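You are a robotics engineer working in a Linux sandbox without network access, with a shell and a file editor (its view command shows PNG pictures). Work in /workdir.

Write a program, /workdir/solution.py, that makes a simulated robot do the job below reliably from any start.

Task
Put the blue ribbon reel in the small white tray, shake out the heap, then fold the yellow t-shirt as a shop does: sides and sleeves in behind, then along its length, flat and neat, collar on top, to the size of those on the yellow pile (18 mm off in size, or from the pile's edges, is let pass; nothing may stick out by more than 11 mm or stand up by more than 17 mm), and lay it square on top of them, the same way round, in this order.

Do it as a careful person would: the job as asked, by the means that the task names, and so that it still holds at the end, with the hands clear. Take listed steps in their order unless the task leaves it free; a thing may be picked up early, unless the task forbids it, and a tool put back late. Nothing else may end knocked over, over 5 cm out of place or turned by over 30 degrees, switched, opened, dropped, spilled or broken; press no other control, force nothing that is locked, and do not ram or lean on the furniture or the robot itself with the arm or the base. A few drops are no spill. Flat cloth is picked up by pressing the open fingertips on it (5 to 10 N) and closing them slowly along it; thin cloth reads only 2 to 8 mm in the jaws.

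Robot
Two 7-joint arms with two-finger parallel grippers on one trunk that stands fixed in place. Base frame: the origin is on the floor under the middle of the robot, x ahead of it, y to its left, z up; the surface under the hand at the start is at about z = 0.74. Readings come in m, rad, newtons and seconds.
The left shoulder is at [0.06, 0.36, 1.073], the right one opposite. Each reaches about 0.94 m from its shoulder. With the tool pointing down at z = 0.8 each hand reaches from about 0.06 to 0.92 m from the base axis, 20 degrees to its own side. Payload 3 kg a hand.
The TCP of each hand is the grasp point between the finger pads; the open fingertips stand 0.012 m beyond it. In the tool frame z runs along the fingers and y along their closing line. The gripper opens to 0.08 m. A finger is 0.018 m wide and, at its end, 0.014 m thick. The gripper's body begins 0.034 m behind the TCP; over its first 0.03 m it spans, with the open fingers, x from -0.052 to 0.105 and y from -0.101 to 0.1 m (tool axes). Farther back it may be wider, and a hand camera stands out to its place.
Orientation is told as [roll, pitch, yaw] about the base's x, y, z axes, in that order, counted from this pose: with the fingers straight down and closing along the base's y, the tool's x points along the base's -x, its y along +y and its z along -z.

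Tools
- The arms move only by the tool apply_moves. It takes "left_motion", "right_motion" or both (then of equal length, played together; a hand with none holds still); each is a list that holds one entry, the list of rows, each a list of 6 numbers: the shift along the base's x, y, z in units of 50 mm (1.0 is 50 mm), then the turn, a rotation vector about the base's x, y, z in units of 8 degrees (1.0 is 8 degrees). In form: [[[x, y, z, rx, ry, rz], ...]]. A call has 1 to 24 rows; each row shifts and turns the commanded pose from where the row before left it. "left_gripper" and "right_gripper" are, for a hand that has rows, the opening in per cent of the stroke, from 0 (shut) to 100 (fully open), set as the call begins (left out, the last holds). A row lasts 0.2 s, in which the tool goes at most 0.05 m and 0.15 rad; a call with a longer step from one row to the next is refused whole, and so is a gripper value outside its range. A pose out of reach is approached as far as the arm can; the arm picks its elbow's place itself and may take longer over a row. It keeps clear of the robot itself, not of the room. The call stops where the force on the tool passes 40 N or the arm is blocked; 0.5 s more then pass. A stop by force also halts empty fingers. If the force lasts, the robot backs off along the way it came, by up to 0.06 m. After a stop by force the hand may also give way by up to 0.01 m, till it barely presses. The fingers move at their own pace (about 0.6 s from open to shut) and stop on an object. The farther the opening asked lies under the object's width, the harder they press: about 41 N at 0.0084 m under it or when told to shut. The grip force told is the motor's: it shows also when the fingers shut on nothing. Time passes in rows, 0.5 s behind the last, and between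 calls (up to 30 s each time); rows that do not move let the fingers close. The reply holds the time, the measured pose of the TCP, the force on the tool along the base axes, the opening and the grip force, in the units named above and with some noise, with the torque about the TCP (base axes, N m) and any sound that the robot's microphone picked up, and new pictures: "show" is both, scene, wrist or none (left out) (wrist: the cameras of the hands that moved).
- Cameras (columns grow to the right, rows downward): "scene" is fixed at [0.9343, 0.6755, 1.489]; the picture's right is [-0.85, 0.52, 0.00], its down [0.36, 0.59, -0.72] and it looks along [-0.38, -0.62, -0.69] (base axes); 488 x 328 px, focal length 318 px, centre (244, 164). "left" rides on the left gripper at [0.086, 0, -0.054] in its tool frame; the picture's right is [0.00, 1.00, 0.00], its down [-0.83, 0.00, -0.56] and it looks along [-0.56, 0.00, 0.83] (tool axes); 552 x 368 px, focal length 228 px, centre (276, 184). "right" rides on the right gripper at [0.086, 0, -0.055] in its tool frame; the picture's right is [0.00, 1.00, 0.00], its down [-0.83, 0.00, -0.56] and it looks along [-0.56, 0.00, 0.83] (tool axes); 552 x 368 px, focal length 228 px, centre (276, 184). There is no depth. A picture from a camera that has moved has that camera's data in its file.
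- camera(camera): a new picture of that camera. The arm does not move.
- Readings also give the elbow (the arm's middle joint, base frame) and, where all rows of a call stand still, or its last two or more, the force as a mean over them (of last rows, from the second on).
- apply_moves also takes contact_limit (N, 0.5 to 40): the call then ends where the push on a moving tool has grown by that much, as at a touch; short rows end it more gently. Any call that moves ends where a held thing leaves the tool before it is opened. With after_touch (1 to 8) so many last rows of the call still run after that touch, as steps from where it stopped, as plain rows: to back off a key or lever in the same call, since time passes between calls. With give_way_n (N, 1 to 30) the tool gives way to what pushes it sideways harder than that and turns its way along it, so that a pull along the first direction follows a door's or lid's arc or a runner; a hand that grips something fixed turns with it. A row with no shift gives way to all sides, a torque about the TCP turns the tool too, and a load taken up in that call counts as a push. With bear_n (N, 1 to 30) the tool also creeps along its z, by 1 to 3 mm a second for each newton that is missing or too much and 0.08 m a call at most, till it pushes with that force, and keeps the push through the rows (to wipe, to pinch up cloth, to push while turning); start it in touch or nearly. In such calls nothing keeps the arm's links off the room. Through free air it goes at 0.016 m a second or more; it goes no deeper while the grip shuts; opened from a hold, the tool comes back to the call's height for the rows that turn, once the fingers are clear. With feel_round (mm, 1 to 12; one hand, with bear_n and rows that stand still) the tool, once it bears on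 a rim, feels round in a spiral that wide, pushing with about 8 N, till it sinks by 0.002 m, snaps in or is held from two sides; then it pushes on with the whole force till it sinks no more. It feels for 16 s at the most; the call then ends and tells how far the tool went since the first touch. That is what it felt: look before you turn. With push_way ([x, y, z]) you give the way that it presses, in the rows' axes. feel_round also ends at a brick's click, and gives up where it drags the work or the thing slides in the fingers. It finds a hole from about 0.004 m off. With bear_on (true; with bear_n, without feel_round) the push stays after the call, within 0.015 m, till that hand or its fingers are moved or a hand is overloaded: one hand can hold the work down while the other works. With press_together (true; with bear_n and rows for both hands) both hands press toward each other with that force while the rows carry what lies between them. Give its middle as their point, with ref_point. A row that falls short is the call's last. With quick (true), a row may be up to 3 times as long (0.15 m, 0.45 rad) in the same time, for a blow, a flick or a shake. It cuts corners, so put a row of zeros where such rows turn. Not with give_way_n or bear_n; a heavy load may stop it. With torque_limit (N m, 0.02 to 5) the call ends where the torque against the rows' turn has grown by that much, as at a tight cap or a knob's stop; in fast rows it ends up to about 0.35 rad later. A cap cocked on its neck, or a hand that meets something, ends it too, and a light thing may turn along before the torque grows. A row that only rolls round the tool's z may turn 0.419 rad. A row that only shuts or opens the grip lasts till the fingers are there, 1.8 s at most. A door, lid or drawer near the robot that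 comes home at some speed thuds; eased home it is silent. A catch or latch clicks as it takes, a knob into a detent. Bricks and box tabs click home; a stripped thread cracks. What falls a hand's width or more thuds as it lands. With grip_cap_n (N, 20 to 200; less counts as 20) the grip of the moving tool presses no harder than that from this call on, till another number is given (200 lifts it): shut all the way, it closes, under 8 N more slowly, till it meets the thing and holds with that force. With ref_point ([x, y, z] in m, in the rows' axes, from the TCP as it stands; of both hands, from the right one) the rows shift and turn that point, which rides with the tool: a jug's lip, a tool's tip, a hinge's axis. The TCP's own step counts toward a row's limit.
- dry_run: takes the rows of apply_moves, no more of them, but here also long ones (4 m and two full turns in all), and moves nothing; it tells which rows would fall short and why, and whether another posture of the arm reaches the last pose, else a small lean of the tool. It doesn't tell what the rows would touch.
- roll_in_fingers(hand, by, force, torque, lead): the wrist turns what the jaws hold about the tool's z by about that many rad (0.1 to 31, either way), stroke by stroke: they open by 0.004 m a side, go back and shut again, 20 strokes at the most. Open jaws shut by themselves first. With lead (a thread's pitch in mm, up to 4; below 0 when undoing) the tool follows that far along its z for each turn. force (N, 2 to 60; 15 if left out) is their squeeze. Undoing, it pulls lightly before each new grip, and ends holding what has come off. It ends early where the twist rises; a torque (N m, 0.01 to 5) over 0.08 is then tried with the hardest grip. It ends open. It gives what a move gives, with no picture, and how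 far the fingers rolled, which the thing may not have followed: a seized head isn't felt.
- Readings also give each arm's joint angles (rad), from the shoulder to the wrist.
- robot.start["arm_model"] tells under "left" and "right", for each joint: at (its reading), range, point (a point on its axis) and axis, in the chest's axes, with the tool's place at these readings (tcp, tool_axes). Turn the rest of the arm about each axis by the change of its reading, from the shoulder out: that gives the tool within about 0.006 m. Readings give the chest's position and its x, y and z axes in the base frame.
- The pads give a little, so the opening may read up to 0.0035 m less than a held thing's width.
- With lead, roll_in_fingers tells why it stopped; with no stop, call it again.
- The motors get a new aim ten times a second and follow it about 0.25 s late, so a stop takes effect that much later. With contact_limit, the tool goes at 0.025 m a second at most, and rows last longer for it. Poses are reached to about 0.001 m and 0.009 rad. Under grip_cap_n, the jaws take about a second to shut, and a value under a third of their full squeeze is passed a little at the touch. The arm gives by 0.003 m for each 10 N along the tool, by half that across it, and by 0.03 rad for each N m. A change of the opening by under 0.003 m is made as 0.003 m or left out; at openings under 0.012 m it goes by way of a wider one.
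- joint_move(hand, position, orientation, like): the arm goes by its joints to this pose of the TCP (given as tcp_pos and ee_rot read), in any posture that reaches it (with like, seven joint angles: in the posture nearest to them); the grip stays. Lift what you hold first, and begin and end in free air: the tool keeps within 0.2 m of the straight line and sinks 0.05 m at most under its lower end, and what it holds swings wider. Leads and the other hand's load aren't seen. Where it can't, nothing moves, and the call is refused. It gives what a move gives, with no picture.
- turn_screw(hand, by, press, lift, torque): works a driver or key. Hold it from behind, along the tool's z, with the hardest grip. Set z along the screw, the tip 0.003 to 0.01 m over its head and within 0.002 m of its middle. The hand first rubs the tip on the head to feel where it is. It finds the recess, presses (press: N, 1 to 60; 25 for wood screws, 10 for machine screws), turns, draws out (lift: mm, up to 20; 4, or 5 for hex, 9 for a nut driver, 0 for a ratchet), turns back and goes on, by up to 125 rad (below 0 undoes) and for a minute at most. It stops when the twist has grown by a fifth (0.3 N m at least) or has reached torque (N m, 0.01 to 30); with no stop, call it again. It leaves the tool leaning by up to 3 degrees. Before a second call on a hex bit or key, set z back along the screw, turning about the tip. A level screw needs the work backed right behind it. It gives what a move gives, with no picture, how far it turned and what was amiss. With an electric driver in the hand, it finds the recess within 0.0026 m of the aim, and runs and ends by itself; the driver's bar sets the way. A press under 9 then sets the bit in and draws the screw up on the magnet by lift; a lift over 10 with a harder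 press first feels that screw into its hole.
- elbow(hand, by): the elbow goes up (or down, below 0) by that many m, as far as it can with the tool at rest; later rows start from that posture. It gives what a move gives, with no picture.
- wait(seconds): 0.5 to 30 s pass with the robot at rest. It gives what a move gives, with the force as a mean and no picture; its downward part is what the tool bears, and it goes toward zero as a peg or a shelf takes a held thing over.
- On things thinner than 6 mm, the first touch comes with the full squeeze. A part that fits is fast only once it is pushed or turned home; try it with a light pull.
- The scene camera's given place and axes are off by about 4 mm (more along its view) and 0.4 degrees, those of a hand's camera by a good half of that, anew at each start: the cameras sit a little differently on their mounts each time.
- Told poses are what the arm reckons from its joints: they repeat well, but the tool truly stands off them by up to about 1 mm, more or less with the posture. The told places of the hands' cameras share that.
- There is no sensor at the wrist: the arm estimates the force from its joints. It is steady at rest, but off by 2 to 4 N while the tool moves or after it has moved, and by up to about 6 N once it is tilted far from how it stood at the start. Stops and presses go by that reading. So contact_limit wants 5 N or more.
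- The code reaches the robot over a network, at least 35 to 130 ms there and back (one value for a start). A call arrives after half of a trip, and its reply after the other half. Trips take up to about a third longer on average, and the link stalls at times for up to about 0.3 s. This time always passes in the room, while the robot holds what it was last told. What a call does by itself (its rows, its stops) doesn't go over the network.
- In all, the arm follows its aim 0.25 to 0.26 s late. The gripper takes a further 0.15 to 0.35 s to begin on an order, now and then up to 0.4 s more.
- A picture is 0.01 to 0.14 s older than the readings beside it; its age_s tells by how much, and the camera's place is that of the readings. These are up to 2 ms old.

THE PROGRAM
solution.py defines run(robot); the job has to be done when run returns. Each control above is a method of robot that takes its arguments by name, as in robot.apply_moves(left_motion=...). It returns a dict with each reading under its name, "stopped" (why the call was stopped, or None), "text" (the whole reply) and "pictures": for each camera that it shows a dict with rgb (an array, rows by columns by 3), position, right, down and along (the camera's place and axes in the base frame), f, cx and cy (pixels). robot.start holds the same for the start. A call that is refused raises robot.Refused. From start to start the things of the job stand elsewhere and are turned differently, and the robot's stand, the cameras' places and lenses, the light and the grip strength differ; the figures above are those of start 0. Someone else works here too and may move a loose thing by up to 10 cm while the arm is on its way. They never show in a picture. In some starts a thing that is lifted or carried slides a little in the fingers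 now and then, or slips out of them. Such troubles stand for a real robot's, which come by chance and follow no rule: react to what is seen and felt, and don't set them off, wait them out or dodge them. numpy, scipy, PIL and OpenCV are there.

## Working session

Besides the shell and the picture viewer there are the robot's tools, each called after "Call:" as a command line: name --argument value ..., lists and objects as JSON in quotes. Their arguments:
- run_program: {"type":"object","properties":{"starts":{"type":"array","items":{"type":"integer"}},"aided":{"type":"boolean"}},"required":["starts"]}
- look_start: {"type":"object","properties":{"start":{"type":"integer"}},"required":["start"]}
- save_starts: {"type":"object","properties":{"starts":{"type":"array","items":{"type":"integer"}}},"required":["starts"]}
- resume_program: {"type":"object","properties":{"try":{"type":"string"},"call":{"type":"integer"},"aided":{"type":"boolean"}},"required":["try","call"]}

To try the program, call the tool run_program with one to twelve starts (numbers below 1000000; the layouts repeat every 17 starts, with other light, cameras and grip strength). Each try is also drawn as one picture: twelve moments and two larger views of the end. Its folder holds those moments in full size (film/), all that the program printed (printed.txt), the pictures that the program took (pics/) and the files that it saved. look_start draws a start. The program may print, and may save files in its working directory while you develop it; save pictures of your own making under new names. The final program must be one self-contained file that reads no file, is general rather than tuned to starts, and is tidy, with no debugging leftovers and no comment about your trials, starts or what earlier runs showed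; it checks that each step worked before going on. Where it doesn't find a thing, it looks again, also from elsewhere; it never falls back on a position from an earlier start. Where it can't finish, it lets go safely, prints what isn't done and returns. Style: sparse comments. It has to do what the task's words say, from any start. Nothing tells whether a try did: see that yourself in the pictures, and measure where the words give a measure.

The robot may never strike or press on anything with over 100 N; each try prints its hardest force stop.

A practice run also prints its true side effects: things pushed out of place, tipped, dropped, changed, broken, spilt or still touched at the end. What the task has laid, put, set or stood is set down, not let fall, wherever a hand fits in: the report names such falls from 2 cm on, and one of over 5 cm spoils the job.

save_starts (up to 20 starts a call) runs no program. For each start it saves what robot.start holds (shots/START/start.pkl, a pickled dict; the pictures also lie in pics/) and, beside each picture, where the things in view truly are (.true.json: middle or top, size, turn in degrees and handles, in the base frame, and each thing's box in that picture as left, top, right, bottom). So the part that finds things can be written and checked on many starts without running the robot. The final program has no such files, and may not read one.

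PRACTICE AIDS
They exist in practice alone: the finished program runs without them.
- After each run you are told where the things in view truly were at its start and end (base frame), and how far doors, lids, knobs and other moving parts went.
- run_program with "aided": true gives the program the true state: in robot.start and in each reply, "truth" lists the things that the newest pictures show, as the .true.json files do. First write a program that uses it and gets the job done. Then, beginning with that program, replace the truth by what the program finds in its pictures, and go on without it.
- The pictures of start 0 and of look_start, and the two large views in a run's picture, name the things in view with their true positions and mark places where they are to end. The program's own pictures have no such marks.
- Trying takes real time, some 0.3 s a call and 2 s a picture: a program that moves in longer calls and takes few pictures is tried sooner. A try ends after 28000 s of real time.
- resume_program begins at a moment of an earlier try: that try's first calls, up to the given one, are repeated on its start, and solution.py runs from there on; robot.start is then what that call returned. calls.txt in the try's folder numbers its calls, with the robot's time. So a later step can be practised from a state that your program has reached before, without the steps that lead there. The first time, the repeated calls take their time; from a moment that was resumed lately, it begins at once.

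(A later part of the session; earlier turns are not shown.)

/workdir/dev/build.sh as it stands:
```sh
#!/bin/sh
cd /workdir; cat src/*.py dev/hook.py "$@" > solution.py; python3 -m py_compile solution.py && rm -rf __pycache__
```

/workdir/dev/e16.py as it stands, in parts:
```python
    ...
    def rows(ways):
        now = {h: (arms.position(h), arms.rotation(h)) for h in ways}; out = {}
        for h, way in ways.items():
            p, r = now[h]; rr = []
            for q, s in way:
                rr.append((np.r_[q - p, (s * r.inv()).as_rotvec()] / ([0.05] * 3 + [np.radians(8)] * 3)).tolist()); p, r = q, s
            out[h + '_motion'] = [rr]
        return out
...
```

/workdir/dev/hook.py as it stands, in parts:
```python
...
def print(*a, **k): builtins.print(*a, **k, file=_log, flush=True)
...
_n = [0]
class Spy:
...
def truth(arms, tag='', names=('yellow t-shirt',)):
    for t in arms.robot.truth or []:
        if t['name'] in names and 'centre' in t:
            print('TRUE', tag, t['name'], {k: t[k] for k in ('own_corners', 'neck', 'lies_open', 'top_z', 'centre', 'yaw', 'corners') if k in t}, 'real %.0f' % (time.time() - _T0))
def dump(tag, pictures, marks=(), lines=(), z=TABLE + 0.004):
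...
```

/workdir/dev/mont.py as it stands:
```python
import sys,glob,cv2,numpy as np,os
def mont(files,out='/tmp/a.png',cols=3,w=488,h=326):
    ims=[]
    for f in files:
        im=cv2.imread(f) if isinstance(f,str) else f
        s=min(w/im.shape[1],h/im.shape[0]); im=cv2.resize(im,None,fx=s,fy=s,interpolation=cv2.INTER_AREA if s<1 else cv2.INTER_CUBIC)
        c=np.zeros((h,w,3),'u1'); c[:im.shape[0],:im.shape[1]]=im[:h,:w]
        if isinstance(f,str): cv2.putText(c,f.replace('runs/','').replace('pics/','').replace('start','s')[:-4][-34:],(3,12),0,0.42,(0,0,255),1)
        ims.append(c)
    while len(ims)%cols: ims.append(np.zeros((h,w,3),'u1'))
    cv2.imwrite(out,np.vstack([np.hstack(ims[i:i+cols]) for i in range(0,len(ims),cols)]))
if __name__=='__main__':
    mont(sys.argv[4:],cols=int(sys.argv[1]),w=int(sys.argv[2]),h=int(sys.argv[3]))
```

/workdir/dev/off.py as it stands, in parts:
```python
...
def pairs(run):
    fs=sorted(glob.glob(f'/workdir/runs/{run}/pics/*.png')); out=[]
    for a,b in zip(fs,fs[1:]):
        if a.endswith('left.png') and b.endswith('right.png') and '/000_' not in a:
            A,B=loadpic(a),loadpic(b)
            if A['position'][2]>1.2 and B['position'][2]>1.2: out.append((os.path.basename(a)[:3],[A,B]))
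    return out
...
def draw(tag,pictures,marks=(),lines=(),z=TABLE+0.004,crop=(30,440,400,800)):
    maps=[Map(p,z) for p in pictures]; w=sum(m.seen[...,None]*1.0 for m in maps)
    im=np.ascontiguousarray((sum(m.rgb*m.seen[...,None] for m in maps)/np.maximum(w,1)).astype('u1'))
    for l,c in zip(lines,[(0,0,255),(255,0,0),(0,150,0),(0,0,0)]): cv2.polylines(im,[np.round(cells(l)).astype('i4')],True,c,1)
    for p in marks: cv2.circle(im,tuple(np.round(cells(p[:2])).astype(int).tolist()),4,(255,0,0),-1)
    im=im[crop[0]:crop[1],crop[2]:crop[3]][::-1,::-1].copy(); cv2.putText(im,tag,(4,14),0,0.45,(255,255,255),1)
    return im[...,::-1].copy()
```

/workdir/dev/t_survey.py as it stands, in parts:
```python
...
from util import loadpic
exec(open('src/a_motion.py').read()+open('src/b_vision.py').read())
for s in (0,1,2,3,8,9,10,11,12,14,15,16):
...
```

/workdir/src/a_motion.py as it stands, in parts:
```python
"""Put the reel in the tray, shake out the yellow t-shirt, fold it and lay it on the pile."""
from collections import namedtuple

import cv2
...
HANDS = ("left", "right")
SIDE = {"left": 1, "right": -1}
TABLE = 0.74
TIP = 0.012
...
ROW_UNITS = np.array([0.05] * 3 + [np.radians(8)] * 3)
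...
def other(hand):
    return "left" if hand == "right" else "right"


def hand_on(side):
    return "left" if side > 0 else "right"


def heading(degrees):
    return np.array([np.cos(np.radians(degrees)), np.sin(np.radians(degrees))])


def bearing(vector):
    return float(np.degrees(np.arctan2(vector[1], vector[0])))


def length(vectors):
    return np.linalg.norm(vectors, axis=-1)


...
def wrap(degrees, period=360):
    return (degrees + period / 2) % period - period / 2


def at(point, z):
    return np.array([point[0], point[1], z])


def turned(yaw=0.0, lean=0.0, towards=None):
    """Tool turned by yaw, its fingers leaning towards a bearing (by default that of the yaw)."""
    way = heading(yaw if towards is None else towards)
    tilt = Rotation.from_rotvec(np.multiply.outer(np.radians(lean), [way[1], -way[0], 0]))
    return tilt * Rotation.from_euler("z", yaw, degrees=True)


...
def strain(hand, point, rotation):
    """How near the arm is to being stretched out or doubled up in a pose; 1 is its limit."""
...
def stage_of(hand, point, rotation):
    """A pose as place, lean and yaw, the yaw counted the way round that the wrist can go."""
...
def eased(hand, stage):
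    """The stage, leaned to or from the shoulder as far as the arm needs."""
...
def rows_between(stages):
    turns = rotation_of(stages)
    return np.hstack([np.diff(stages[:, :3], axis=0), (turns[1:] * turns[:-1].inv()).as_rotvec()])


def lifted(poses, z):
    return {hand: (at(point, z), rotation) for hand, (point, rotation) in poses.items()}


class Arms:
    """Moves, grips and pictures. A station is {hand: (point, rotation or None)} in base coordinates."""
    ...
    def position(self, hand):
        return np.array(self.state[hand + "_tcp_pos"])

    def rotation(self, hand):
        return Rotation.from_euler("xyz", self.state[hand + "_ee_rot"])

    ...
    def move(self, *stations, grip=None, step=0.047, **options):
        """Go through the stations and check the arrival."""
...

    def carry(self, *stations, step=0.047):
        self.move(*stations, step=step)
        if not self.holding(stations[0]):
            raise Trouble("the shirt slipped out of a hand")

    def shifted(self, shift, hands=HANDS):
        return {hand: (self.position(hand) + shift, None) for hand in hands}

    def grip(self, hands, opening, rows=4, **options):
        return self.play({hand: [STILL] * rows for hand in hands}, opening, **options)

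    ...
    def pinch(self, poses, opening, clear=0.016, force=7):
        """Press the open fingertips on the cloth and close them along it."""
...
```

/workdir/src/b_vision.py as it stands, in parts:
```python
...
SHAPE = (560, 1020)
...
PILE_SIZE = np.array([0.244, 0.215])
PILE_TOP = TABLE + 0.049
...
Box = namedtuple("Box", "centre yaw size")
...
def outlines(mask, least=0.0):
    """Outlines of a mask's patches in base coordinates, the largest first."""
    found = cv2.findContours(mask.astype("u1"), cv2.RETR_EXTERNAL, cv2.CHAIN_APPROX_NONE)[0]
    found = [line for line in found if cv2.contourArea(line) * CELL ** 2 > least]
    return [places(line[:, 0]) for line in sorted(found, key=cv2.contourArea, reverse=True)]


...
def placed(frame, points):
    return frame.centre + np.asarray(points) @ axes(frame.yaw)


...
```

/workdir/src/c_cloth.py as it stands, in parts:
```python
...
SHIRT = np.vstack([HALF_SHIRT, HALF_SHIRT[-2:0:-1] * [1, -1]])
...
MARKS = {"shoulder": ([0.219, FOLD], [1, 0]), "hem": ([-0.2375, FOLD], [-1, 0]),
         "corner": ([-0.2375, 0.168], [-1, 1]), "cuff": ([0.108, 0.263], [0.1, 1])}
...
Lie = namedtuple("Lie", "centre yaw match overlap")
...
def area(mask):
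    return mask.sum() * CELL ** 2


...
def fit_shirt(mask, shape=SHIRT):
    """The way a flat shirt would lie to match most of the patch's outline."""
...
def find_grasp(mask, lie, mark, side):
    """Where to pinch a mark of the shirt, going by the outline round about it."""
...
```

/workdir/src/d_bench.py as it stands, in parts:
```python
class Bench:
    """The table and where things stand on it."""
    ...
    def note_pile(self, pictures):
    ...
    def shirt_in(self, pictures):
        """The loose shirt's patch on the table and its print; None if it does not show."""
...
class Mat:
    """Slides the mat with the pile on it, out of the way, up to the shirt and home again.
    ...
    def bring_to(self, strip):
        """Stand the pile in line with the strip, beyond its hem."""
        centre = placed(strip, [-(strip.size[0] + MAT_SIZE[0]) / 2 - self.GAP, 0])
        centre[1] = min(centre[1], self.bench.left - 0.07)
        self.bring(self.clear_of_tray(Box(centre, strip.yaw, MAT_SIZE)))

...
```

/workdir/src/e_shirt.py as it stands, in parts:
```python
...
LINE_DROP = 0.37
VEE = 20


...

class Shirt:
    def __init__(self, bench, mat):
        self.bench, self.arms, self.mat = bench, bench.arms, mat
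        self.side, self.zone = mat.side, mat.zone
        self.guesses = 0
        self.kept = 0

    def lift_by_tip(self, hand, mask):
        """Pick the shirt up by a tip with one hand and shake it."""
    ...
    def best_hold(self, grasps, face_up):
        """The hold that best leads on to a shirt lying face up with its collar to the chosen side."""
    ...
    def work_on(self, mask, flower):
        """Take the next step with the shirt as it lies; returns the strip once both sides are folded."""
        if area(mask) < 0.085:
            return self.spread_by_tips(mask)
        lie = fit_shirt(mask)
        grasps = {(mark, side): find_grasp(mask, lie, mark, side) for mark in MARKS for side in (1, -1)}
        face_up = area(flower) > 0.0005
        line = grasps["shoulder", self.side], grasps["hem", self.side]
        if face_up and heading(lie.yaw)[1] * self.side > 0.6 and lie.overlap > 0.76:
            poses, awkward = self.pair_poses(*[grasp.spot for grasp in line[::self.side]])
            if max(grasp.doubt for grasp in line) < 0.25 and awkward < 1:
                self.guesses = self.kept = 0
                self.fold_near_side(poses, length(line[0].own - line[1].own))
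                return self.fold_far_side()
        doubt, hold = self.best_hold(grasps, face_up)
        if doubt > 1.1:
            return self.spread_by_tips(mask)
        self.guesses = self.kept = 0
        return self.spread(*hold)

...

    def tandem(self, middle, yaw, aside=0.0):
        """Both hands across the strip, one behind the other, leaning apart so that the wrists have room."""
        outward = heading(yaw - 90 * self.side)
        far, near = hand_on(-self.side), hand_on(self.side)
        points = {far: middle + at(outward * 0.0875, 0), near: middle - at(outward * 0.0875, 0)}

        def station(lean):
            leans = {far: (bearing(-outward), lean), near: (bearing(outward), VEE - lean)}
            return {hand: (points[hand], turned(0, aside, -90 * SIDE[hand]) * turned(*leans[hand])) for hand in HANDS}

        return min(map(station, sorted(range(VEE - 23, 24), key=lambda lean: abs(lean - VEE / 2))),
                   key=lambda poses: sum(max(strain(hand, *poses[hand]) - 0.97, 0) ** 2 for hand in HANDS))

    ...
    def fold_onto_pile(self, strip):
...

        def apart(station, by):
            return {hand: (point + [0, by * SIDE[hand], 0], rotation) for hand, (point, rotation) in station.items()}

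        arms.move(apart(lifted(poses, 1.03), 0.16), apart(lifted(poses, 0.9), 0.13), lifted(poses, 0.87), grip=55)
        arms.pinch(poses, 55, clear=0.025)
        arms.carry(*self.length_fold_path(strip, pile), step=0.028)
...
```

```bash
cd /workdir && python3 - <<'E'
import re
p='src/a_motion.py'; s=open(p).read()
s=s.replace('''from collections import namedtuple
''','''import re
from collections import namedtuple
from itertools import product
''')
s=s.replace('''    def carry(self, *stations, step=0.047):''','''    def shortfall(self, *stations):
        """How badly the arms would fall short on the way through the stations; 0 if not at all."""
        call = {}
        for hand in stations[0]:
            stages = [stage_of(hand, *station[hand]) for station in stations]
            lead_in = np.linspace(stage_of(hand, self.position(hand), self.rotation(hand)), stages[0], 5)
            stages = np.array([eased(hand, stage) for stage in [*lead_in, *stages[1:]]])
            call[hand + "_motion"] = [(rows_between(stages) / ROW_UNITS).tolist()]
        faults = re.findall(r"short: row ([\\d, ]+).*?short by ([\\d.]+) m", self.robot.dry_run(**call)["text"])
        return sum((1 + rows.count(",")) * (0.005 + float(metres)) for rows, metres in faults)

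    def carry(self, *stations, step=0.047):''')
open(p,'w').write(s)
p='src/e_shirt.py'; s=open(p).read()
a=s.index('    def tandem(self'); 
s=s[:a]+'''    def tandem(self, middle, yaw, vee, aside=0.0):
        """Both hands across the strip, one behind the other, leaning apart so that the wrists have room."""
        outward = heading(yaw - 90 * self.side)
        far, near = hand_on(-self.side), hand_on(self.side)
        points = {far: middle + at(outward * 0.0875, 0), near: middle - at(outward * 0.0875, 0)}

        def station(lean):
            leans = {far: (bearing(-outward), lean), near: (bearing(outward), vee - lean)}
            return {hand: (points[hand], turned(0, aside, -90 * SIDE[hand]) * turned(*leans[hand])) for hand in HANDS}

        return min(map(station, sorted(range(vee - 23, 24), key=lambda lean: abs(lean - vee / 2))),
                   key=lambda poses: sum(max(strain(hand, *poses[hand]) - 0.97, 0) ** 2 for hand in HANDS))

    def length_fold_path(self, strip, pile, vee, aside, back):
        """From the strip's middle back over the collar half, then forwards until the fold lies on the pile's."""
        end = placed(pile, [0.012 - PILE_SIZE[0] / 2, 0])
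        run, turn = length(end - strip.centre), wrap(pile.yaw - strip.yaw)
        stations = []
        for way, z in ((-0.005, 0.79), (-back / 2, 0.86), (-back, 0.91), (-0.3 * back, 0.915), (0.09, 0.9),
                       (0.18, 0.868), (0.3, 0.862), (run - 0.06, 0.852), (run, PILE_TOP + 0.043)):
            part = np.clip((way - 0.05) / 0.2, 0, 1)
            point = (1 - part) * placed(strip, [-way, 0]) + part * (end + heading(pile.yaw) * (run - way))
            stations.append(self.tandem(at(point, z), strip.yaw + turn * part, vee, aside / 2 if z < 0.8 else aside))
        return stations

    def plan_length_fold(self, strip, pile):
        """The way in, the pinch and the fold, with leans that keep the arms clear of each other."""
        plans = []
        for back, aside, vee in product((0.1, 0.075, 0.05), (8, 13, 3), (20, 26, 14, 9)):
            poses = self.tandem(at(strip.centre, TABLE + TIP), strip.yaw, vee)
            way_in = [apart(lifted(poses, 1.03), 0.16), apart(lifted(poses, 0.9), 0.13), lifted(poses, 0.87)]
            path = self.length_fold_path(strip, pile, vee, aside, back)
            plans.append((self.arms.shortfall(*way_in, poses, *path), way_in, poses, path))
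            if not plans[-1][0]:
                break
        return min(plans, key=lambda plan: plan[0])[1:]

    def fold_onto_pile(self, strip):
        """Fold the strip along its length, the hem half under, and draw it onto the pile."""
        arms = self.arms
        self.mat.bring_to(strip)
        pile = self.bench.pile
        way_in, poses, path = self.plan_length_fold(strip, pile)
        arms.move(*way_in, grip=55)
        arms.pinch(poses, 55, clear=0.025)
        arms.carry(*path, step=0.028)
        arms.grip(HANDS, 40)
        onward = -0.02 * heading(pile.yaw)
        clear = arms.shifted(at(onward, 0.09))
        arms.move(arms.shifted(at(onward, 0.005)), clear, step=0.03)
        arms.move(apart(clear, 0.14))
'''
s=s.replace('VEE = 20\n','')
s=s.replace('''class Shirt:''','''def apart(station, by):
    return {hand: (point + [0, by * SIDE[hand], 0], rotation) for hand, (point, rotation) in station.items()}


class Shirt:''')
open(p,'w').write(s)
E
cat > /tmp/p.py <<'E'
exec(open('/workdir/dev/off.py').read())
class A: pass
ims=[]
for run,near,left,tray in (('015_start3',.245,.28,(.635,-.72)),('015_start9',.25,.53,(.64,-.47)),('015_start10',.35,.43,(.74,-.57)),('015_start16',.35,.48,(.74,-.52)),('019_start9',.25,.53,(.64,-.47)),('020_start9',.25,.53,(.64,-.47))):
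    for n,P in pairs(run):
        b=Bench(A()); b.near,b.left=near,left; b.tray=Box(np.array(tray),0,np.array([.12,.12]))
        if not b.note_pile(P): b.mat=b.pile=Box(np.array([.45,-.9]),0,PILE_SIZE)
        f=b.shirt_in(P)
        if not f: continue
        mask,fl=f
        if area(mask)<0.07: continue
        class M: side=1; zone=.15
        S=Shirt(b,M)
        t=time.time()
        lie=fit_shirt(mask); G={(m,s):find_grasp(mask,lie,m,s) for m in MARKS for s in (1,-1)}
        doubt,(poses,most,drop)=S.best_hold(G,area(fl)>0.0005)
        print(run,n,'area %.3f yaw %.0f match %.2f ov %.2f fl %.4f'%(area(mask),lie.yaw,lie.match,lie.overlap,area(fl)),' '.join('%s%+d:%.2f'%(k[0][:2],k[1],g.doubt) for k,g in G.items()),'| doubt %.2f most %.2f drop %.2f  %.1fs'%(doubt,most,drop,time.time()-t))
        ims.append(draw('%s %s a%.3f d%.2f'%(run,n,area(mask),doubt),P,[p[0] for p in poses.values()],[placed(lie,SHIRT),outlines(mask)[0]],crop=(30,440,400,900)))
mont(ims,cols=5,w=380,h=312)
E
python3 /tmp/p.py
```

```text
015_start3 078 area 0.110 yaw 138 match 0.48 ov 0.60 fl 0.0016 sh+1:0.00 sh-1:0.11 he+1:0.68 he-1:1.09 co+1:0.43 co-1:2.26 cu+1:0.07 cu-1:1.19 | doubt 0.45 most 0.43 drop 0.39  0.3s
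015_start3 098 area 0.130 yaw 101 match 0.52 ov 0.73 fl 0.0000 sh+1:0.00 sh-1:0.14 he+1:1.09 he-1:0.91 co+1:1.67 co-1:0.46 cu+1:0.16 cu-1:1.13 | doubt 0.61 most 0.43 drop 0.39  0.3s
015_start3 118 area 0.126 yaw 1 match 0.62 ov 0.71 fl 0.0000 sh+1:1.09 sh-1:1.09 he+1:0.03 he-1:0.01 co+1:0.07 co-1:0.06 cu+1:0.53 cu-1:0.55 | doubt 0.13 most 0.31 drop 0.46  0.2s
015_start9 084 area 0.108 yaw 132 match 0.46 ov 0.58 fl 0.0000 sh+1:0.01 sh-1:0.13 he+1:0.68 he-1:1.09 co+1:0.44 co-1:2.26 cu+1:0.05 cu-1:1.31 | doubt 0.47 most 0.43 drop 0.39  0.2s
015_start9 104 area 0.142 yaw 95 match 0.47 ov 0.81 fl 0.0024 sh+1:0.50 sh-1:0.26 he+1:1.16 he-1:1.07 co+1:1.34 co-1:0.91 cu+1:0.05 cu-1:1.24 | doubt 1.18 most 0.43 drop 0.39  0.2s
015_start9 124 area 0.132 yaw -1 match 0.61 ov 0.74 fl 0.0000 sh+1:1.09 sh-1:1.09 he+1:0.01 he-1:0.01 co+1:0.01 co-1:0.08 cu+1:0.55 cu-1:0.56 | doubt 0.10 most 0.31 drop 0.46  0.2s
019_start9 110 area 0.142 yaw 95 match 0.47 ov 0.81 fl 0.0024 sh+1:0.51 sh-1:0.25 he+1:1.15 he-1:1.06 co+1:1.34 co-1:0.93 cu+1:0.04 cu-1:1.21 | doubt 1.18 most 0.43 drop 0.39  0.2s
019_start9 127 area 0.140 yaw 103 match 0.61 ov 0.79 fl 0.0041 sh+1:0.73 sh-1:0.02 he+1:0.00 he-1:0.01 co+1:0.03 co-1:0.04 cu+1:1.85 cu-1:0.18 | doubt 0.29 most 0.42 drop 0.37  0.3s
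019_start9 144 area 0.146 yaw 91 match 0.63 ov 0.81 fl 0.0043 sh+1:0.01 sh-1:0.38 he+1:0.00 he-1:0.46 co+1:0.04 co-1:0.90 cu+1:0.08 cu-1:1.80 | doubt 0.02 most 0.42 drop 0.37  0.2s
020_start9 151 area 0.146 yaw 91 match 0.64 ov 0.81 fl 0.0043 sh+1:0.01 sh-1:0.38 he+1:0.01 he-1:0.45 co+1:0.04 co-1:0.90 cu+1:0.12 cu-1:1.78 | doubt 0.02 most 0.42 drop 0.37  0.1s
020_start9 167 area 0.099 yaw 90 match 0.36 ov 0.54 fl 0.0041 sh+1:0.26 sh-1:0.75 he+1:0.01 he-1:0.86 co+1:0.03 co-1:1.65 cu+1:1.50 cu-1:2.20 | doubt 0.41 most 0.42 drop 0.37  0.1s
```

View /tmp/a.png

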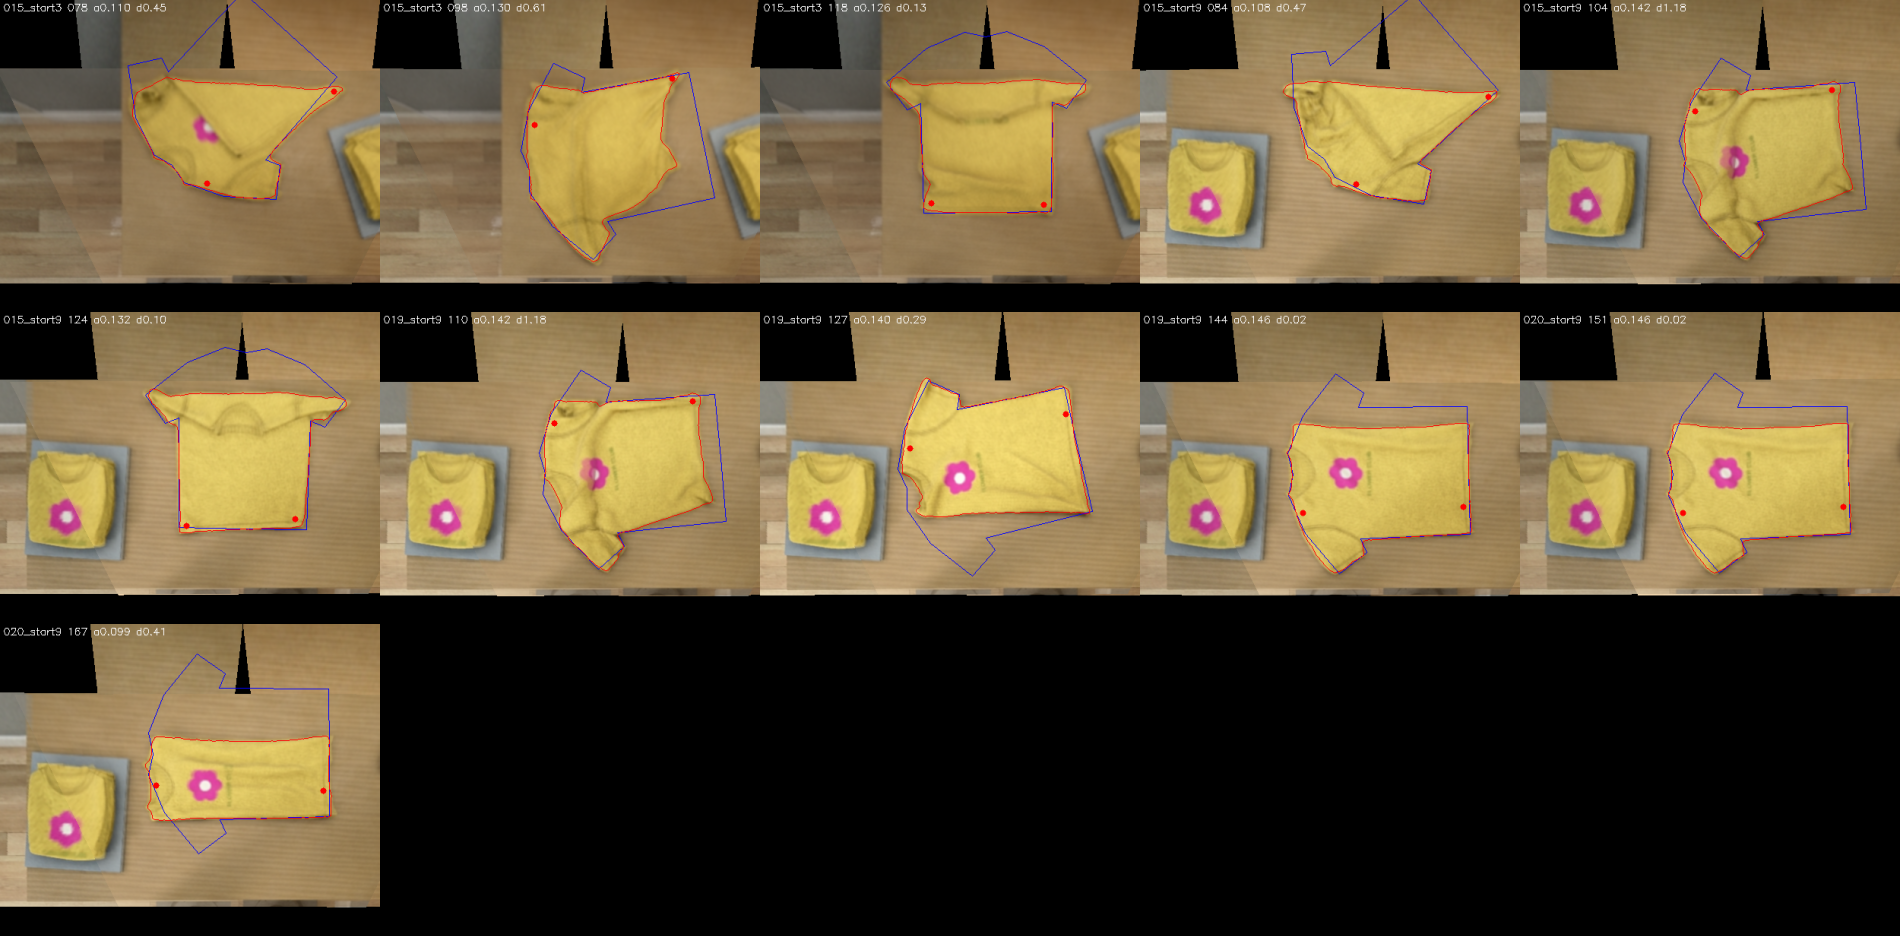

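```bash
cd /workdir && sed -i 's/        if doubt > 1.1:/        if doubt > 1.1 and lie.overlap < 0.75:/' src/e_shirt.py && cat > dev/trace.py <<'E'


import pickle, traceback, functools
_objs = {}
def _short(v):
    if isinstance(v, Box): return 'Box(%s,%.1f,%s)' % (np.round(v.centre, 3).tolist(), v.yaw, np.round(v.size, 3).tolist())
    if isinstance(v, Lie): return 'Lie(%s,%.1f,m%.2f,ov%.3f)' % (np.round(v.centre, 3).tolist(), v.yaw, v.match, v.overlap)
    if isinstance(v, np.ndarray): return 'mask(%.3f)' % area(v) if v.shape == SHAPE else str(np.round(v, 3).tolist()) if v.size < 7 else 'arr'
    if isinstance(v, (float, np.floating)): return '%.3f' % v
    if isinstance(v, Rotation): return 'R'
    if isinstance(v, dict): return 'pic' if 'rgb' in v else '{' + ','.join('%s:%s' % (str(k)[:7], _short(x)) for k, x in list(v.items())[:2]) + '}'
    if isinstance(v, (list, tuple)): return '(' + ','.join(map(_short, v[:3])) + ')'
    return str(v)[:30]
def _wrap(owner, name, result=False):
    f = owner[name] if isinstance(owner, dict) else getattr(owner, name)
    @functools.wraps(f)
    def g(*a, **k):
        args = a if isinstance(owner, dict) else a[1:]
        if not isinstance(owner, dict): _objs[owner.__name__] = a[0]
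        if not result: print('>', name, *map(_short, args), 'real %.0f' % (time.time() - _T0))
        r = f(*a, **k)
        if result: print('=', name, _short(r))
        return r
    if isinstance(owner, dict): owner[name] = g
    else: setattr(owner, name, g)
for _c, _names in ((Bench, 'survey look_at_pile'), (Reel, 'pick put'), (Mat, 'bring slide'), (Shirt, 'make_room lift_by_tip set_down trail spread spread_by_tips fold_near_side fold_far_side let_go fold_onto_pile work_on')):
    for _m in _names.split(): _wrap(_c, _m)
for _m in 'fit_shirt find_strip edge_line'.split(): _wrap(globals(), _m, True)
_wrap(Shirt, 'best_hold', True); _wrap(Arms, 'shortfall', True); _wrap(Reel, 'seen_in', True)
_views = Bench.views
def _views2(self, *a, **k):
    r = _views(self, *a, **k)
    dump('view #%d' % _n[0], r)
    truth(self.arms, names=('yellow t-shirt', 'grey pile mat'))
    _objs['Bench'] = self
    pickle.dump({c: {k: tuple(v) if isinstance(v, Box) else v for k, v in vars(o).items() if k not in ('arms', 'bench', 'mat', 'robot', 'state') or isinstance(v, Box)} for c, o in _objs.items() if c != 'Arms'}, open('state%03d.pkl' % _n[0], 'wb'))
    return r
Bench.views = _views2
_note = Bench.note_pile
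def _note2(self, p):
    r = _note(self, p); print('= pile', r, _short(self.mat), _short(self.pile), 'near/left', self.near, self.left); return r
Bench.note_pile = _note2
def restore(robot, folder, call):
    _n[0] += call
    S = pickle.load(open(sorted(f for f in __import__('glob').glob('/workdir/runs/%s/state*.pkl' % folder) if int(f[-7:-4]) <= call)[-1], 'rb'))
    arms = Arms(Spy(robot)); bench = Bench(arms)
    def fill(o, d): vars(o).update({k: Box(*v) if isinstance(v, tuple) and len(v) == 3 else v for k, v in d.items()})
    fill(bench, S['Bench'])
    if 'Mat' in S:
        keep = bench.mat; bench.mat = Box(*S['Mat']['home']); mat = Mat(bench); bench.mat = keep
    else: mat = Mat(bench)
    shirt = Shirt(bench, mat); fill(shirt, {k: v for k, v in S.get('Shirt', {}).items() if k not in ('side', 'zone')})
    _objs.update(Bench=bench, Mat=mat, Shirt=shirt)
    return arms, bench, mat, shirt
_run = run
def run(robot):
    try: _run(Spy(robot))
    except Exception: print(traceback.format_exc())
E
sed -i 's#cat src/\*.py dev/hook.py#cat src/*.py dev/hook.py dev/trace.py#' dev/build.sh && dev/build.sh
```

```text
(no output)
```

Call:
run_program --starts '[0,12]' --aided true

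```text
start 0: the program ran to its end; ended at 607 s after 259 calls; force stops 1, the hardest at 40 N; side effects: tee board was pushed out of place; picture: runs/030_start0/film.png
truly, at the start (base frame, m): blue ribbon reel middle [0.455, 0.069, 0.8], turned -93.0 degrees; small white tray top [0.671, -0.472, 0.744], turned -53.0 degrees; yellow t-shirt middle [0.749, 0.419, 0.775], its own corners (two of the hem, then the upper outer ends) [[0.81, 0.44, 0.741], [0.756, 0.396, 0.741], [0.645, 0.437, 0.742], [0.727, 0.46, 0.741]], the middle of its top edge [0.734, 0.441, 0.817], 17% lying open; folded yellow t-shirt middle [0.521, 0.065, 0.779], turned -93.0 degrees; folded yellow t-shirt middle [0.527, 0.064, 0.758], turned -94.0 degrees; grey pile mat middle [0.525, 0.065, 0.744], turned -93.0 degrees; small white tray middle [0.671, -0.472, 0.75], turned -53.0 degrees
truly, at the end (base frame, m): yellow t-shirt middle [0.597, 0.174, 0.747], its own corners (two of the hem, then the upper outer ends) [[0.507, -0.075, 0.742], [0.712, -0.07, 0.749], [0.563, 0.301, 0.748], [0.413, 0.273, 0.741]], the middle of its top edge [0.649, 0.383, 0.742], 67% lying open; folded yellow t-shirt middle [0.426, -0.329, 0.779], turned 1.0 degrees; folded yellow t-shirt middle [0.424, -0.323, 0.758], turned 0.0 degrees; grey pile mat middle [0.426, -0.326, 0.744], turned 1.0 degrees; small white tray middle [0.671, -0.472, 0.75], turned -53.0 degrees

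start 12: the program ran to its end; ended at 403 s after 170 calls; force stops 1, the hardest at 40 N; side effects: tee board was pushed out of place; picture: runs/030_start12/film.png
truly, at the start (base frame, m): blue ribbon reel middle [0.543, 0.075, 0.8], turned -71.0 degrees; small white tray top [0.768, -0.56, 0.744], turned -106.0 degrees; yellow t-shirt middle [0.654, -0.253, 0.776], its own corners (two of the hem, then the upper outer ends) [[0.581, -0.249, 0.743], [0.666, -0.231, 0.76], [0.67, -0.354, 0.741], [0.6, -0.176, 0.741]], the middle of its top edge [0.747, -0.3, 0.742], 17% lying open; folded yellow t-shirt middle [0.606, 0.095, 0.779], turned -71.0 degrees; folded yellow t-shirt middle [0.613, 0.103, 0.758], turned -72.0 degrees; grey pile mat middle [0.61, 0.097, 0.744], turned -71.0 degrees
truly, at the end (base frame, m): blue ribbon reel middle [0.766, -0.56, 0.755], turned -130.0 degrees; small white tray top [0.769, -0.56, 0.744], turned -106.0 degrees; yellow t-shirt middle [0.763, -0.401, 0.767], its own corners (two of the hem, then the upper outer ends) [[0.718, -0.469, 0.742], [0.73, -0.382, 0.761], [0.824, -0.408, 0.741], [0.678, -0.465, 0.743]], the middle of its top edge [0.787, -0.283, 0.743], 19% lying open; folded yellow t-shirt middle [0.54, -0.329, 0.779], turned 1.0 degrees; folded yellow t-shirt middle [0.538, -0.323, 0.758], turned -1.0 degrees; grey pile mat middle [0.54, -0.326, 0.744], turned 0.0 degrees; small white tray middle [0.769, -0.56, 0.75], turned -106.0 degrees
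```

```bash
cd /workdir && grep -v '^  #' runs/030_start0/log.txt | grep -v 'TRUE.*mat\|^= pile' | cut -c1-220 | head -150; python3 dev/mont.py 5 380 228 runs/030_start0/v*.png
```

```text
> survey real 2
TRUE  yellow t-shirt {'own_corners': [[0.81, 0.44, 0.741], [0.756, 0.396, 0.741], [0.645, 0.437, 0.742], [0.727, 0.46, 0.741]], 'neck': [0.734, 0.441, 0.817], 'lies_open': 0.17, 'top_z': 0.843, 'centre': [0.749, 0.419, 0
= seen_in [0.454, 0.068, 0.789]
= seen_in [0.452, 0.068, 0.789]
> pick [0.454, 0.068, 0.789] 0 real 11
= seen_in [0.454, 0.068, 0.789]
= seen_in [0.454, 0.07, 0.789]
> put 0 real 26
> make_room real 60
TRUE  yellow t-shirt {'own_corners': [[0.81, 0.44, 0.741], [0.756, 0.396, 0.741], [0.645, 0.437, 0.742], [0.727, 0.46, 0.741]], 'neck': [0.734, 0.441, 0.817], 'lies_open': 0.17, 'top_z': 0.843, 'centre': [0.749, 0.419, 0
> bring Box([0.426, -0.33],90.0,[0.3, 0.25]) 0.020 6 real 65
> slide Box([0.426, -0.172],90.0,[0.3, 0.25]) Box([0.426, -0.33],90.0,[0.3, 0.25]) real 65
> look_at_pile [0.426, -0.33] real 111
TRUE  yellow t-shirt {'own_corners': [[0.81, 0.44, 0.741], [0.756, 0.396, 0.741], [0.645, 0.437, 0.742], [0.727, 0.46, 0.741]], 'neck': [0.734, 0.441, 0.817], 'lies_open': 0.17, 'top_z': 0.843, 'centre': [0.749, 0.419, 0
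TRUE  yellow t-shirt {'own_corners': [[0.81, 0.44, 0.741], [0.756, 0.396, 0.741], [0.645, 0.437, 0.742], [0.727, 0.46, 0.741]], 'neck': [0.734, 0.441, 0.817], 'lies_open': 0.17, 'top_z': 0.843, 'centre': [0.749, 0.419, 0
> work_on mask(0.039) mask(0.000) real 136
> spread_by_tips mask(0.039) real 136
> lift_by_tip left mask(0.039) real 136
Shaking the shirt out again: a pinch came up empty
> let_go real 183
TRUE  yellow t-shirt {'own_corners': [[0.81, 0.44, 0.741], [0.756, 0.396, 0.741], [0.645, 0.437, 0.742], [0.727, 0.46, 0.741]], 'neck': [0.736, 0.447, 0.813], 'lies_open': 0.17, 'top_z': 0.835, 'centre': [0.749, 0.421, 0
> work_on mask(0.037) mask(0.000) real 227
> spread_by_tips mask(0.037) real 227
> lift_by_tip left mask(0.037) real 227
> trail left real 391
TRUE  yellow t-shirt {'own_corners': [[0.4, 0.062, 0.743], [0.621, 0.15, 0.742], [0.728, 0.374, 0.751], [0.469, -0.013, 0.745]], 'neck': [0.681, 0.135, 0.742], 'lies_open': 0.41, 'top_z': 0.801, 'centre': [0.593, 0.184, 
> work_on mask(0.071) mask(0.000) real 504
> spread_by_tips mask(0.071) real 504
> spread {left:([0.746, 0.374, 0.752],R),right:([0.474, 0.007, 0.752],R)} 0.620 0.440 real 504
TRUE  yellow t-shirt {'own_corners': [[0.455, 0.016, 0.742], [0.514, 0.348, 0.744], [0.772, 0.358, 0.751], [0.791, -0.133, 0.742]], 'neck': [0.713, 0.137, 0.742], 'lies_open': 0.7, 'top_z': 0.776, 'centre': [0.699, 0.149
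> work_on mask(0.128) mask(0.000) real 820
= fit_shirt Lie([0.711, 0.152],-8.2,m0.62,ov0.708)
= best_hold (0.112,({left:([0.524, 0.334, 0.752],R),right:([0.474, 0.031, 0.752],R)},0.311,0.460))
> spread {left:([0.524, 0.334, 0.752],R),right:([0.474, 0.031, 0.752],R)} 0.311 0.460 real 820
TRUE  yellow t-shirt {'own_corners': [[0.803, -0.022, 0.751], [0.821, 0.307, 0.759], [0.519, 0.37, 0.741], [0.449, -0.028, 0.766]], 'neck': [0.372, 0.147, 0.742], 'lies_open': 0.86, 'top_z': 0.766, 'centre': [0.589, 0.15
> work_on mask(0.158) mask(0.004) real 1045
= fit_shirt Lie([0.592, 0.158],179.6,m0.72,ov0.904)
= best_hold (0.065,({left:([0.398, 0.052, 0.752],R),right:([0.798, 0.057, 0.752],R)},0.420,0.370))
> spread {left:([0.398, 0.052, 0.752],R),right:([0.798, 0.057, 0.752],R)} 0.420 0.370 real 1045
TRUE  yellow t-shirt {'own_corners': [[0.645, -0.063, 0.766], [0.505, -0.067, 0.742], [0.372, 0.277, 0.749], [0.56, 0.288, 0.75]], 'neck': [0.637, 0.38, 0.742], 'lies_open': 0.7, 'top_z': 0.767, 'centre': [0.604, 0.165, 
> work_on mask(0.126) mask(0.000) real 1294
= fit_shirt Lie([0.633, 0.162],93.1,m0.55,ov0.717)
= best_hold (0.031,({left:([0.534, 0.348, 0.752],R),right:([0.548, -0.055, 0.752],R)},0.420,0.370))
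> spread {left:([0.534, 0.348, 0.752],R),right:([0.548, -0.055, 0.752],R)} 0.420 0.370 real 1295
TRUE  yellow t-shirt {'own_corners': [[0.459, -0.094, 0.743], [0.653, -0.076, 0.751], [0.565, 0.293, 0.754], [0.355, 0.284, 0.744]], 'neck': [0.625, 0.382, 0.742], 'lies_open': 0.75, 'top_z': 0.765, 'centre': [0.593, 0.1
> work_on mask(0.137) mask(0.000) real 1524
= fit_shirt Lie([0.62, 0.149],90.7,m0.57,ov0.758)
= best_hold (0.021,({left:([0.515, 0.351, 0.752],R),right:([0.525, -0.072, 0.752],R)},0.420,0.370))
> spread {left:([0.515, 0.351, 0.752],R),right:([0.525, -0.072, 0.752],R)} 0.420 0.370 real 1525
TRUE  yellow t-shirt {'own_corners': [[0.655, -0.078, 0.748], [0.458, -0.077, 0.742], [0.366, 0.3, 0.744], [0.568, 0.31, 0.749]], 'neck': [0.63, 0.393, 0.742], 'lies_open': 0.74, 'top_z': 0.768, 'centre': [0.596, 0.176, 
> work_on mask(0.137) mask(0.000) real 1679
= fit_shirt Lie([0.623, 0.161],89.0,m0.59,ov0.752)
= best_hold (0.005,({left:([0.525, 0.369, 0.752],R),right:([0.521, -0.058, 0.752],R)},0.420,0.370))
> spread {left:([0.525, 0.369, 0.752],R),right:([0.521, -0.058, 0.752],R)} 0.420 0.370 real 1679
TRUE  yellow t-shirt {'own_corners': [[0.465, -0.083, 0.742], [0.662, -0.08, 0.755], [0.559, 0.305, 0.75], [0.366, 0.291, 0.742]], 'neck': [0.633, 0.386, 0.742], 'lies_open': 0.76, 'top_z': 0.764, 'centre': [0.593, 0.171
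> work_on mask(0.136) mask(0.000) real 1893
= fit_shirt Lie([0.622, 0.154],89.1,m0.60,ov0.761)
= best_hold (0.010,({left:([0.525, 0.356, 0.752],R),right:([0.521, -0.066, 0.752],R)},0.420,0.370))
> spread {left:([0.525, 0.356, 0.752],R),right:([0.521, -0.066, 0.752],R)} 0.420 0.370 real 1893
TRUE  yellow t-shirt {'own_corners': [[0.669, -0.081, 0.748], [0.471, -0.072, 0.742], [0.387, 0.305, 0.745], [0.564, 0.309, 0.748]], 'neck': [0.631, 0.393, 0.743], 'lies_open': 0.73, 'top_z': 0.769, 'centre': [0.598, 0.1
> work_on mask(0.132) mask(0.000) real 2126
= fit_shirt Lie([0.627, 0.163],87.6,m0.59,ov0.741)
= best_hold (0.011,({left:([0.532, 0.366, 0.752],R),right:([0.522, -0.056, 0.752],R)},0.420,0.370))
> spread {left:([0.532, 0.366, 0.752],R),right:([0.522, -0.056, 0.752],R)} 0.420 0.370 real 2126
TRUE  yellow t-shirt {'own_corners': [[0.478, -0.08, 0.742], [0.667, -0.076, 0.747], [0.555, 0.306, 0.751], [0.383, 0.278, 0.741]], 'neck': [0.639, 0.388, 0.742], 'lies_open': 0.72, 'top_z': 0.768, 'centre': [0.593, 0.17
> work_on mask(0.132) mask(0.000) real 2303
= fit_shirt Lie([0.627, 0.156],87.9,m0.60,ov0.747)
= best_hold (0.011,({left:([0.532, 0.357, 0.752],R),right:([0.522, -0.064, 0.752],R)},0.420,0.370))
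> spread {left:([0.532, 0.357, 0.752],R),right:([0.522, -0.064, 0.752],R)} 0.420 0.370 real 2303
TRUE  yellow t-shirt {'own_corners': [[0.679, -0.075, 0.748], [0.486, -0.065, 0.742], [0.39, 0.291, 0.744], [0.57, 0.305, 0.756]], 'neck': [0.634, 0.391, 0.742], 'lies_open': 0.72, 'top_z': 0.775, 'centre': [0.6, 0.179, 
> work_on mask(0.130) mask(0.000) real 2517
= fit_shirt Lie([0.632, 0.163],86.3,m0.58,ov0.738)
= best_hold (0.037,({left:([0.546, 0.373, 0.752],R),right:([0.521, -0.05, 0.752],R)},0.420,0.370))
> spread {left:([0.546, 0.373, 0.752],R),right:([0.521, -0.05, 0.752],R)} 0.420 0.370 real 2517
TRUE  yellow t-shirt {'own_corners': [[0.483, -0.077, 0.742], [0.693, -0.076, 0.747], [0.554, 0.297, 0.753], [0.396, 0.282, 0.741]], 'neck': [0.647, 0.387, 0.742], 'lies_open': 0.71, 'top_z': 0.769, 'centre': [0.596, 0.1
> work_on mask(0.128) mask(0.000) real 2722
= fit_shirt Lie([0.634, 0.153],86.0,m0.58,ov0.724)
= best_hold (0.021,({left:([0.537, 0.352, 0.752],R),right:([0.519, -0.06, 0.752],R)},0.420,0.370))
> spread {left:([0.537, 0.352, 0.752],R),right:([0.519, -0.06, 0.752],R)} 0.420 0.370 real 2722
TRUE  yellow t-shirt {'own_corners': [[0.689, -0.073, 0.748], [0.496, -0.059, 0.742], [0.41, 0.285, 0.741], [0.578, 0.31, 0.757]], 'neck': [0.631, 0.395, 0.742], 'lies_open': 0.68, 'top_z': 0.773, 'centre': [0.603, 0.183
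> work_on mask(0.125) mask(0.000) real 2911
= fit_shirt Lie([0.636, 0.167],84.7,m0.54,ov0.712)
= best_hold (0.052,({left:([0.545, 0.374, 0.752],R),right:([0.52, -0.043, 0.752],R)},0.420,0.370))
> spread {left:([0.545, 0.374, 0.752],R),right:([0.52, -0.043, 0.752],R)} 0.420 0.370 real 2911
TRUE  yellow t-shirt {'own_corners': [[0.494, -0.074, 0.742], [0.701, -0.076, 0.748], [0.569, 0.304, 0.75], [0.405, 0.284, 0.741]], 'neck': [0.656, 0.387, 0.742], 'lies_open': 0.69, 'top_z': 0.771, 'centre': [0.6, 0.174,
> work_on mask(0.125) mask(0.001) real 3055
= fit_shirt Lie([0.64, 0.148],82.9,m0.51,ov0.700)
= best_hold (0.027,({left:([0.549, 0.352, 0.752],R),right:([0.514, -0.057, 0.752],R)},0.420,0.370))
> spread {left:([0.549, 0.352, 0.752],R),right:([0.514, -0.057, 0.752],R)} 0.420 0.370 real 3056
TRUE  yellow t-shirt {'own_corners': [[0.706, -0.071, 0.748], [0.508, -0.06, 0.742], [0.411, 0.282, 0.741], [0.573, 0.299, 0.759]], 'neck': [0.63, 0.388, 0.742], 'lies_open': 0.67, 'top_z': 0.772, 'centre': [0.602, 0.181
> work_on mask(0.122) mask(0.000) real 3204
= fit_shirt Lie([0.641, 0.166],85.0,m0.49,ov0.691)
= best_hold (0.041,({left:([0.543, 0.364, 0.752],R),right:([0.523, -0.045, 0.752],R)},0.420,0.370))
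> spread {left:([0.543, 0.364, 0.752],R),right:([0.523, -0.045, 0.752],R)} 0.420 0.370 real 3204
Traceback (most recent call last):
  File "solution.py", line 1263, in run
    try: _run(Spy(robot))
         ~~~~^^^^^^^^^^^^
  File "solution.py", line 1170, in run
    strip = shirt.shake_out_and_fold_sides()
  File "solution.py", line 1108, in shake_out_and_fold_sides
    raise Trouble("the shirt would not lie flat")
<run_path>.Trouble: the shirt would not lie flat
```

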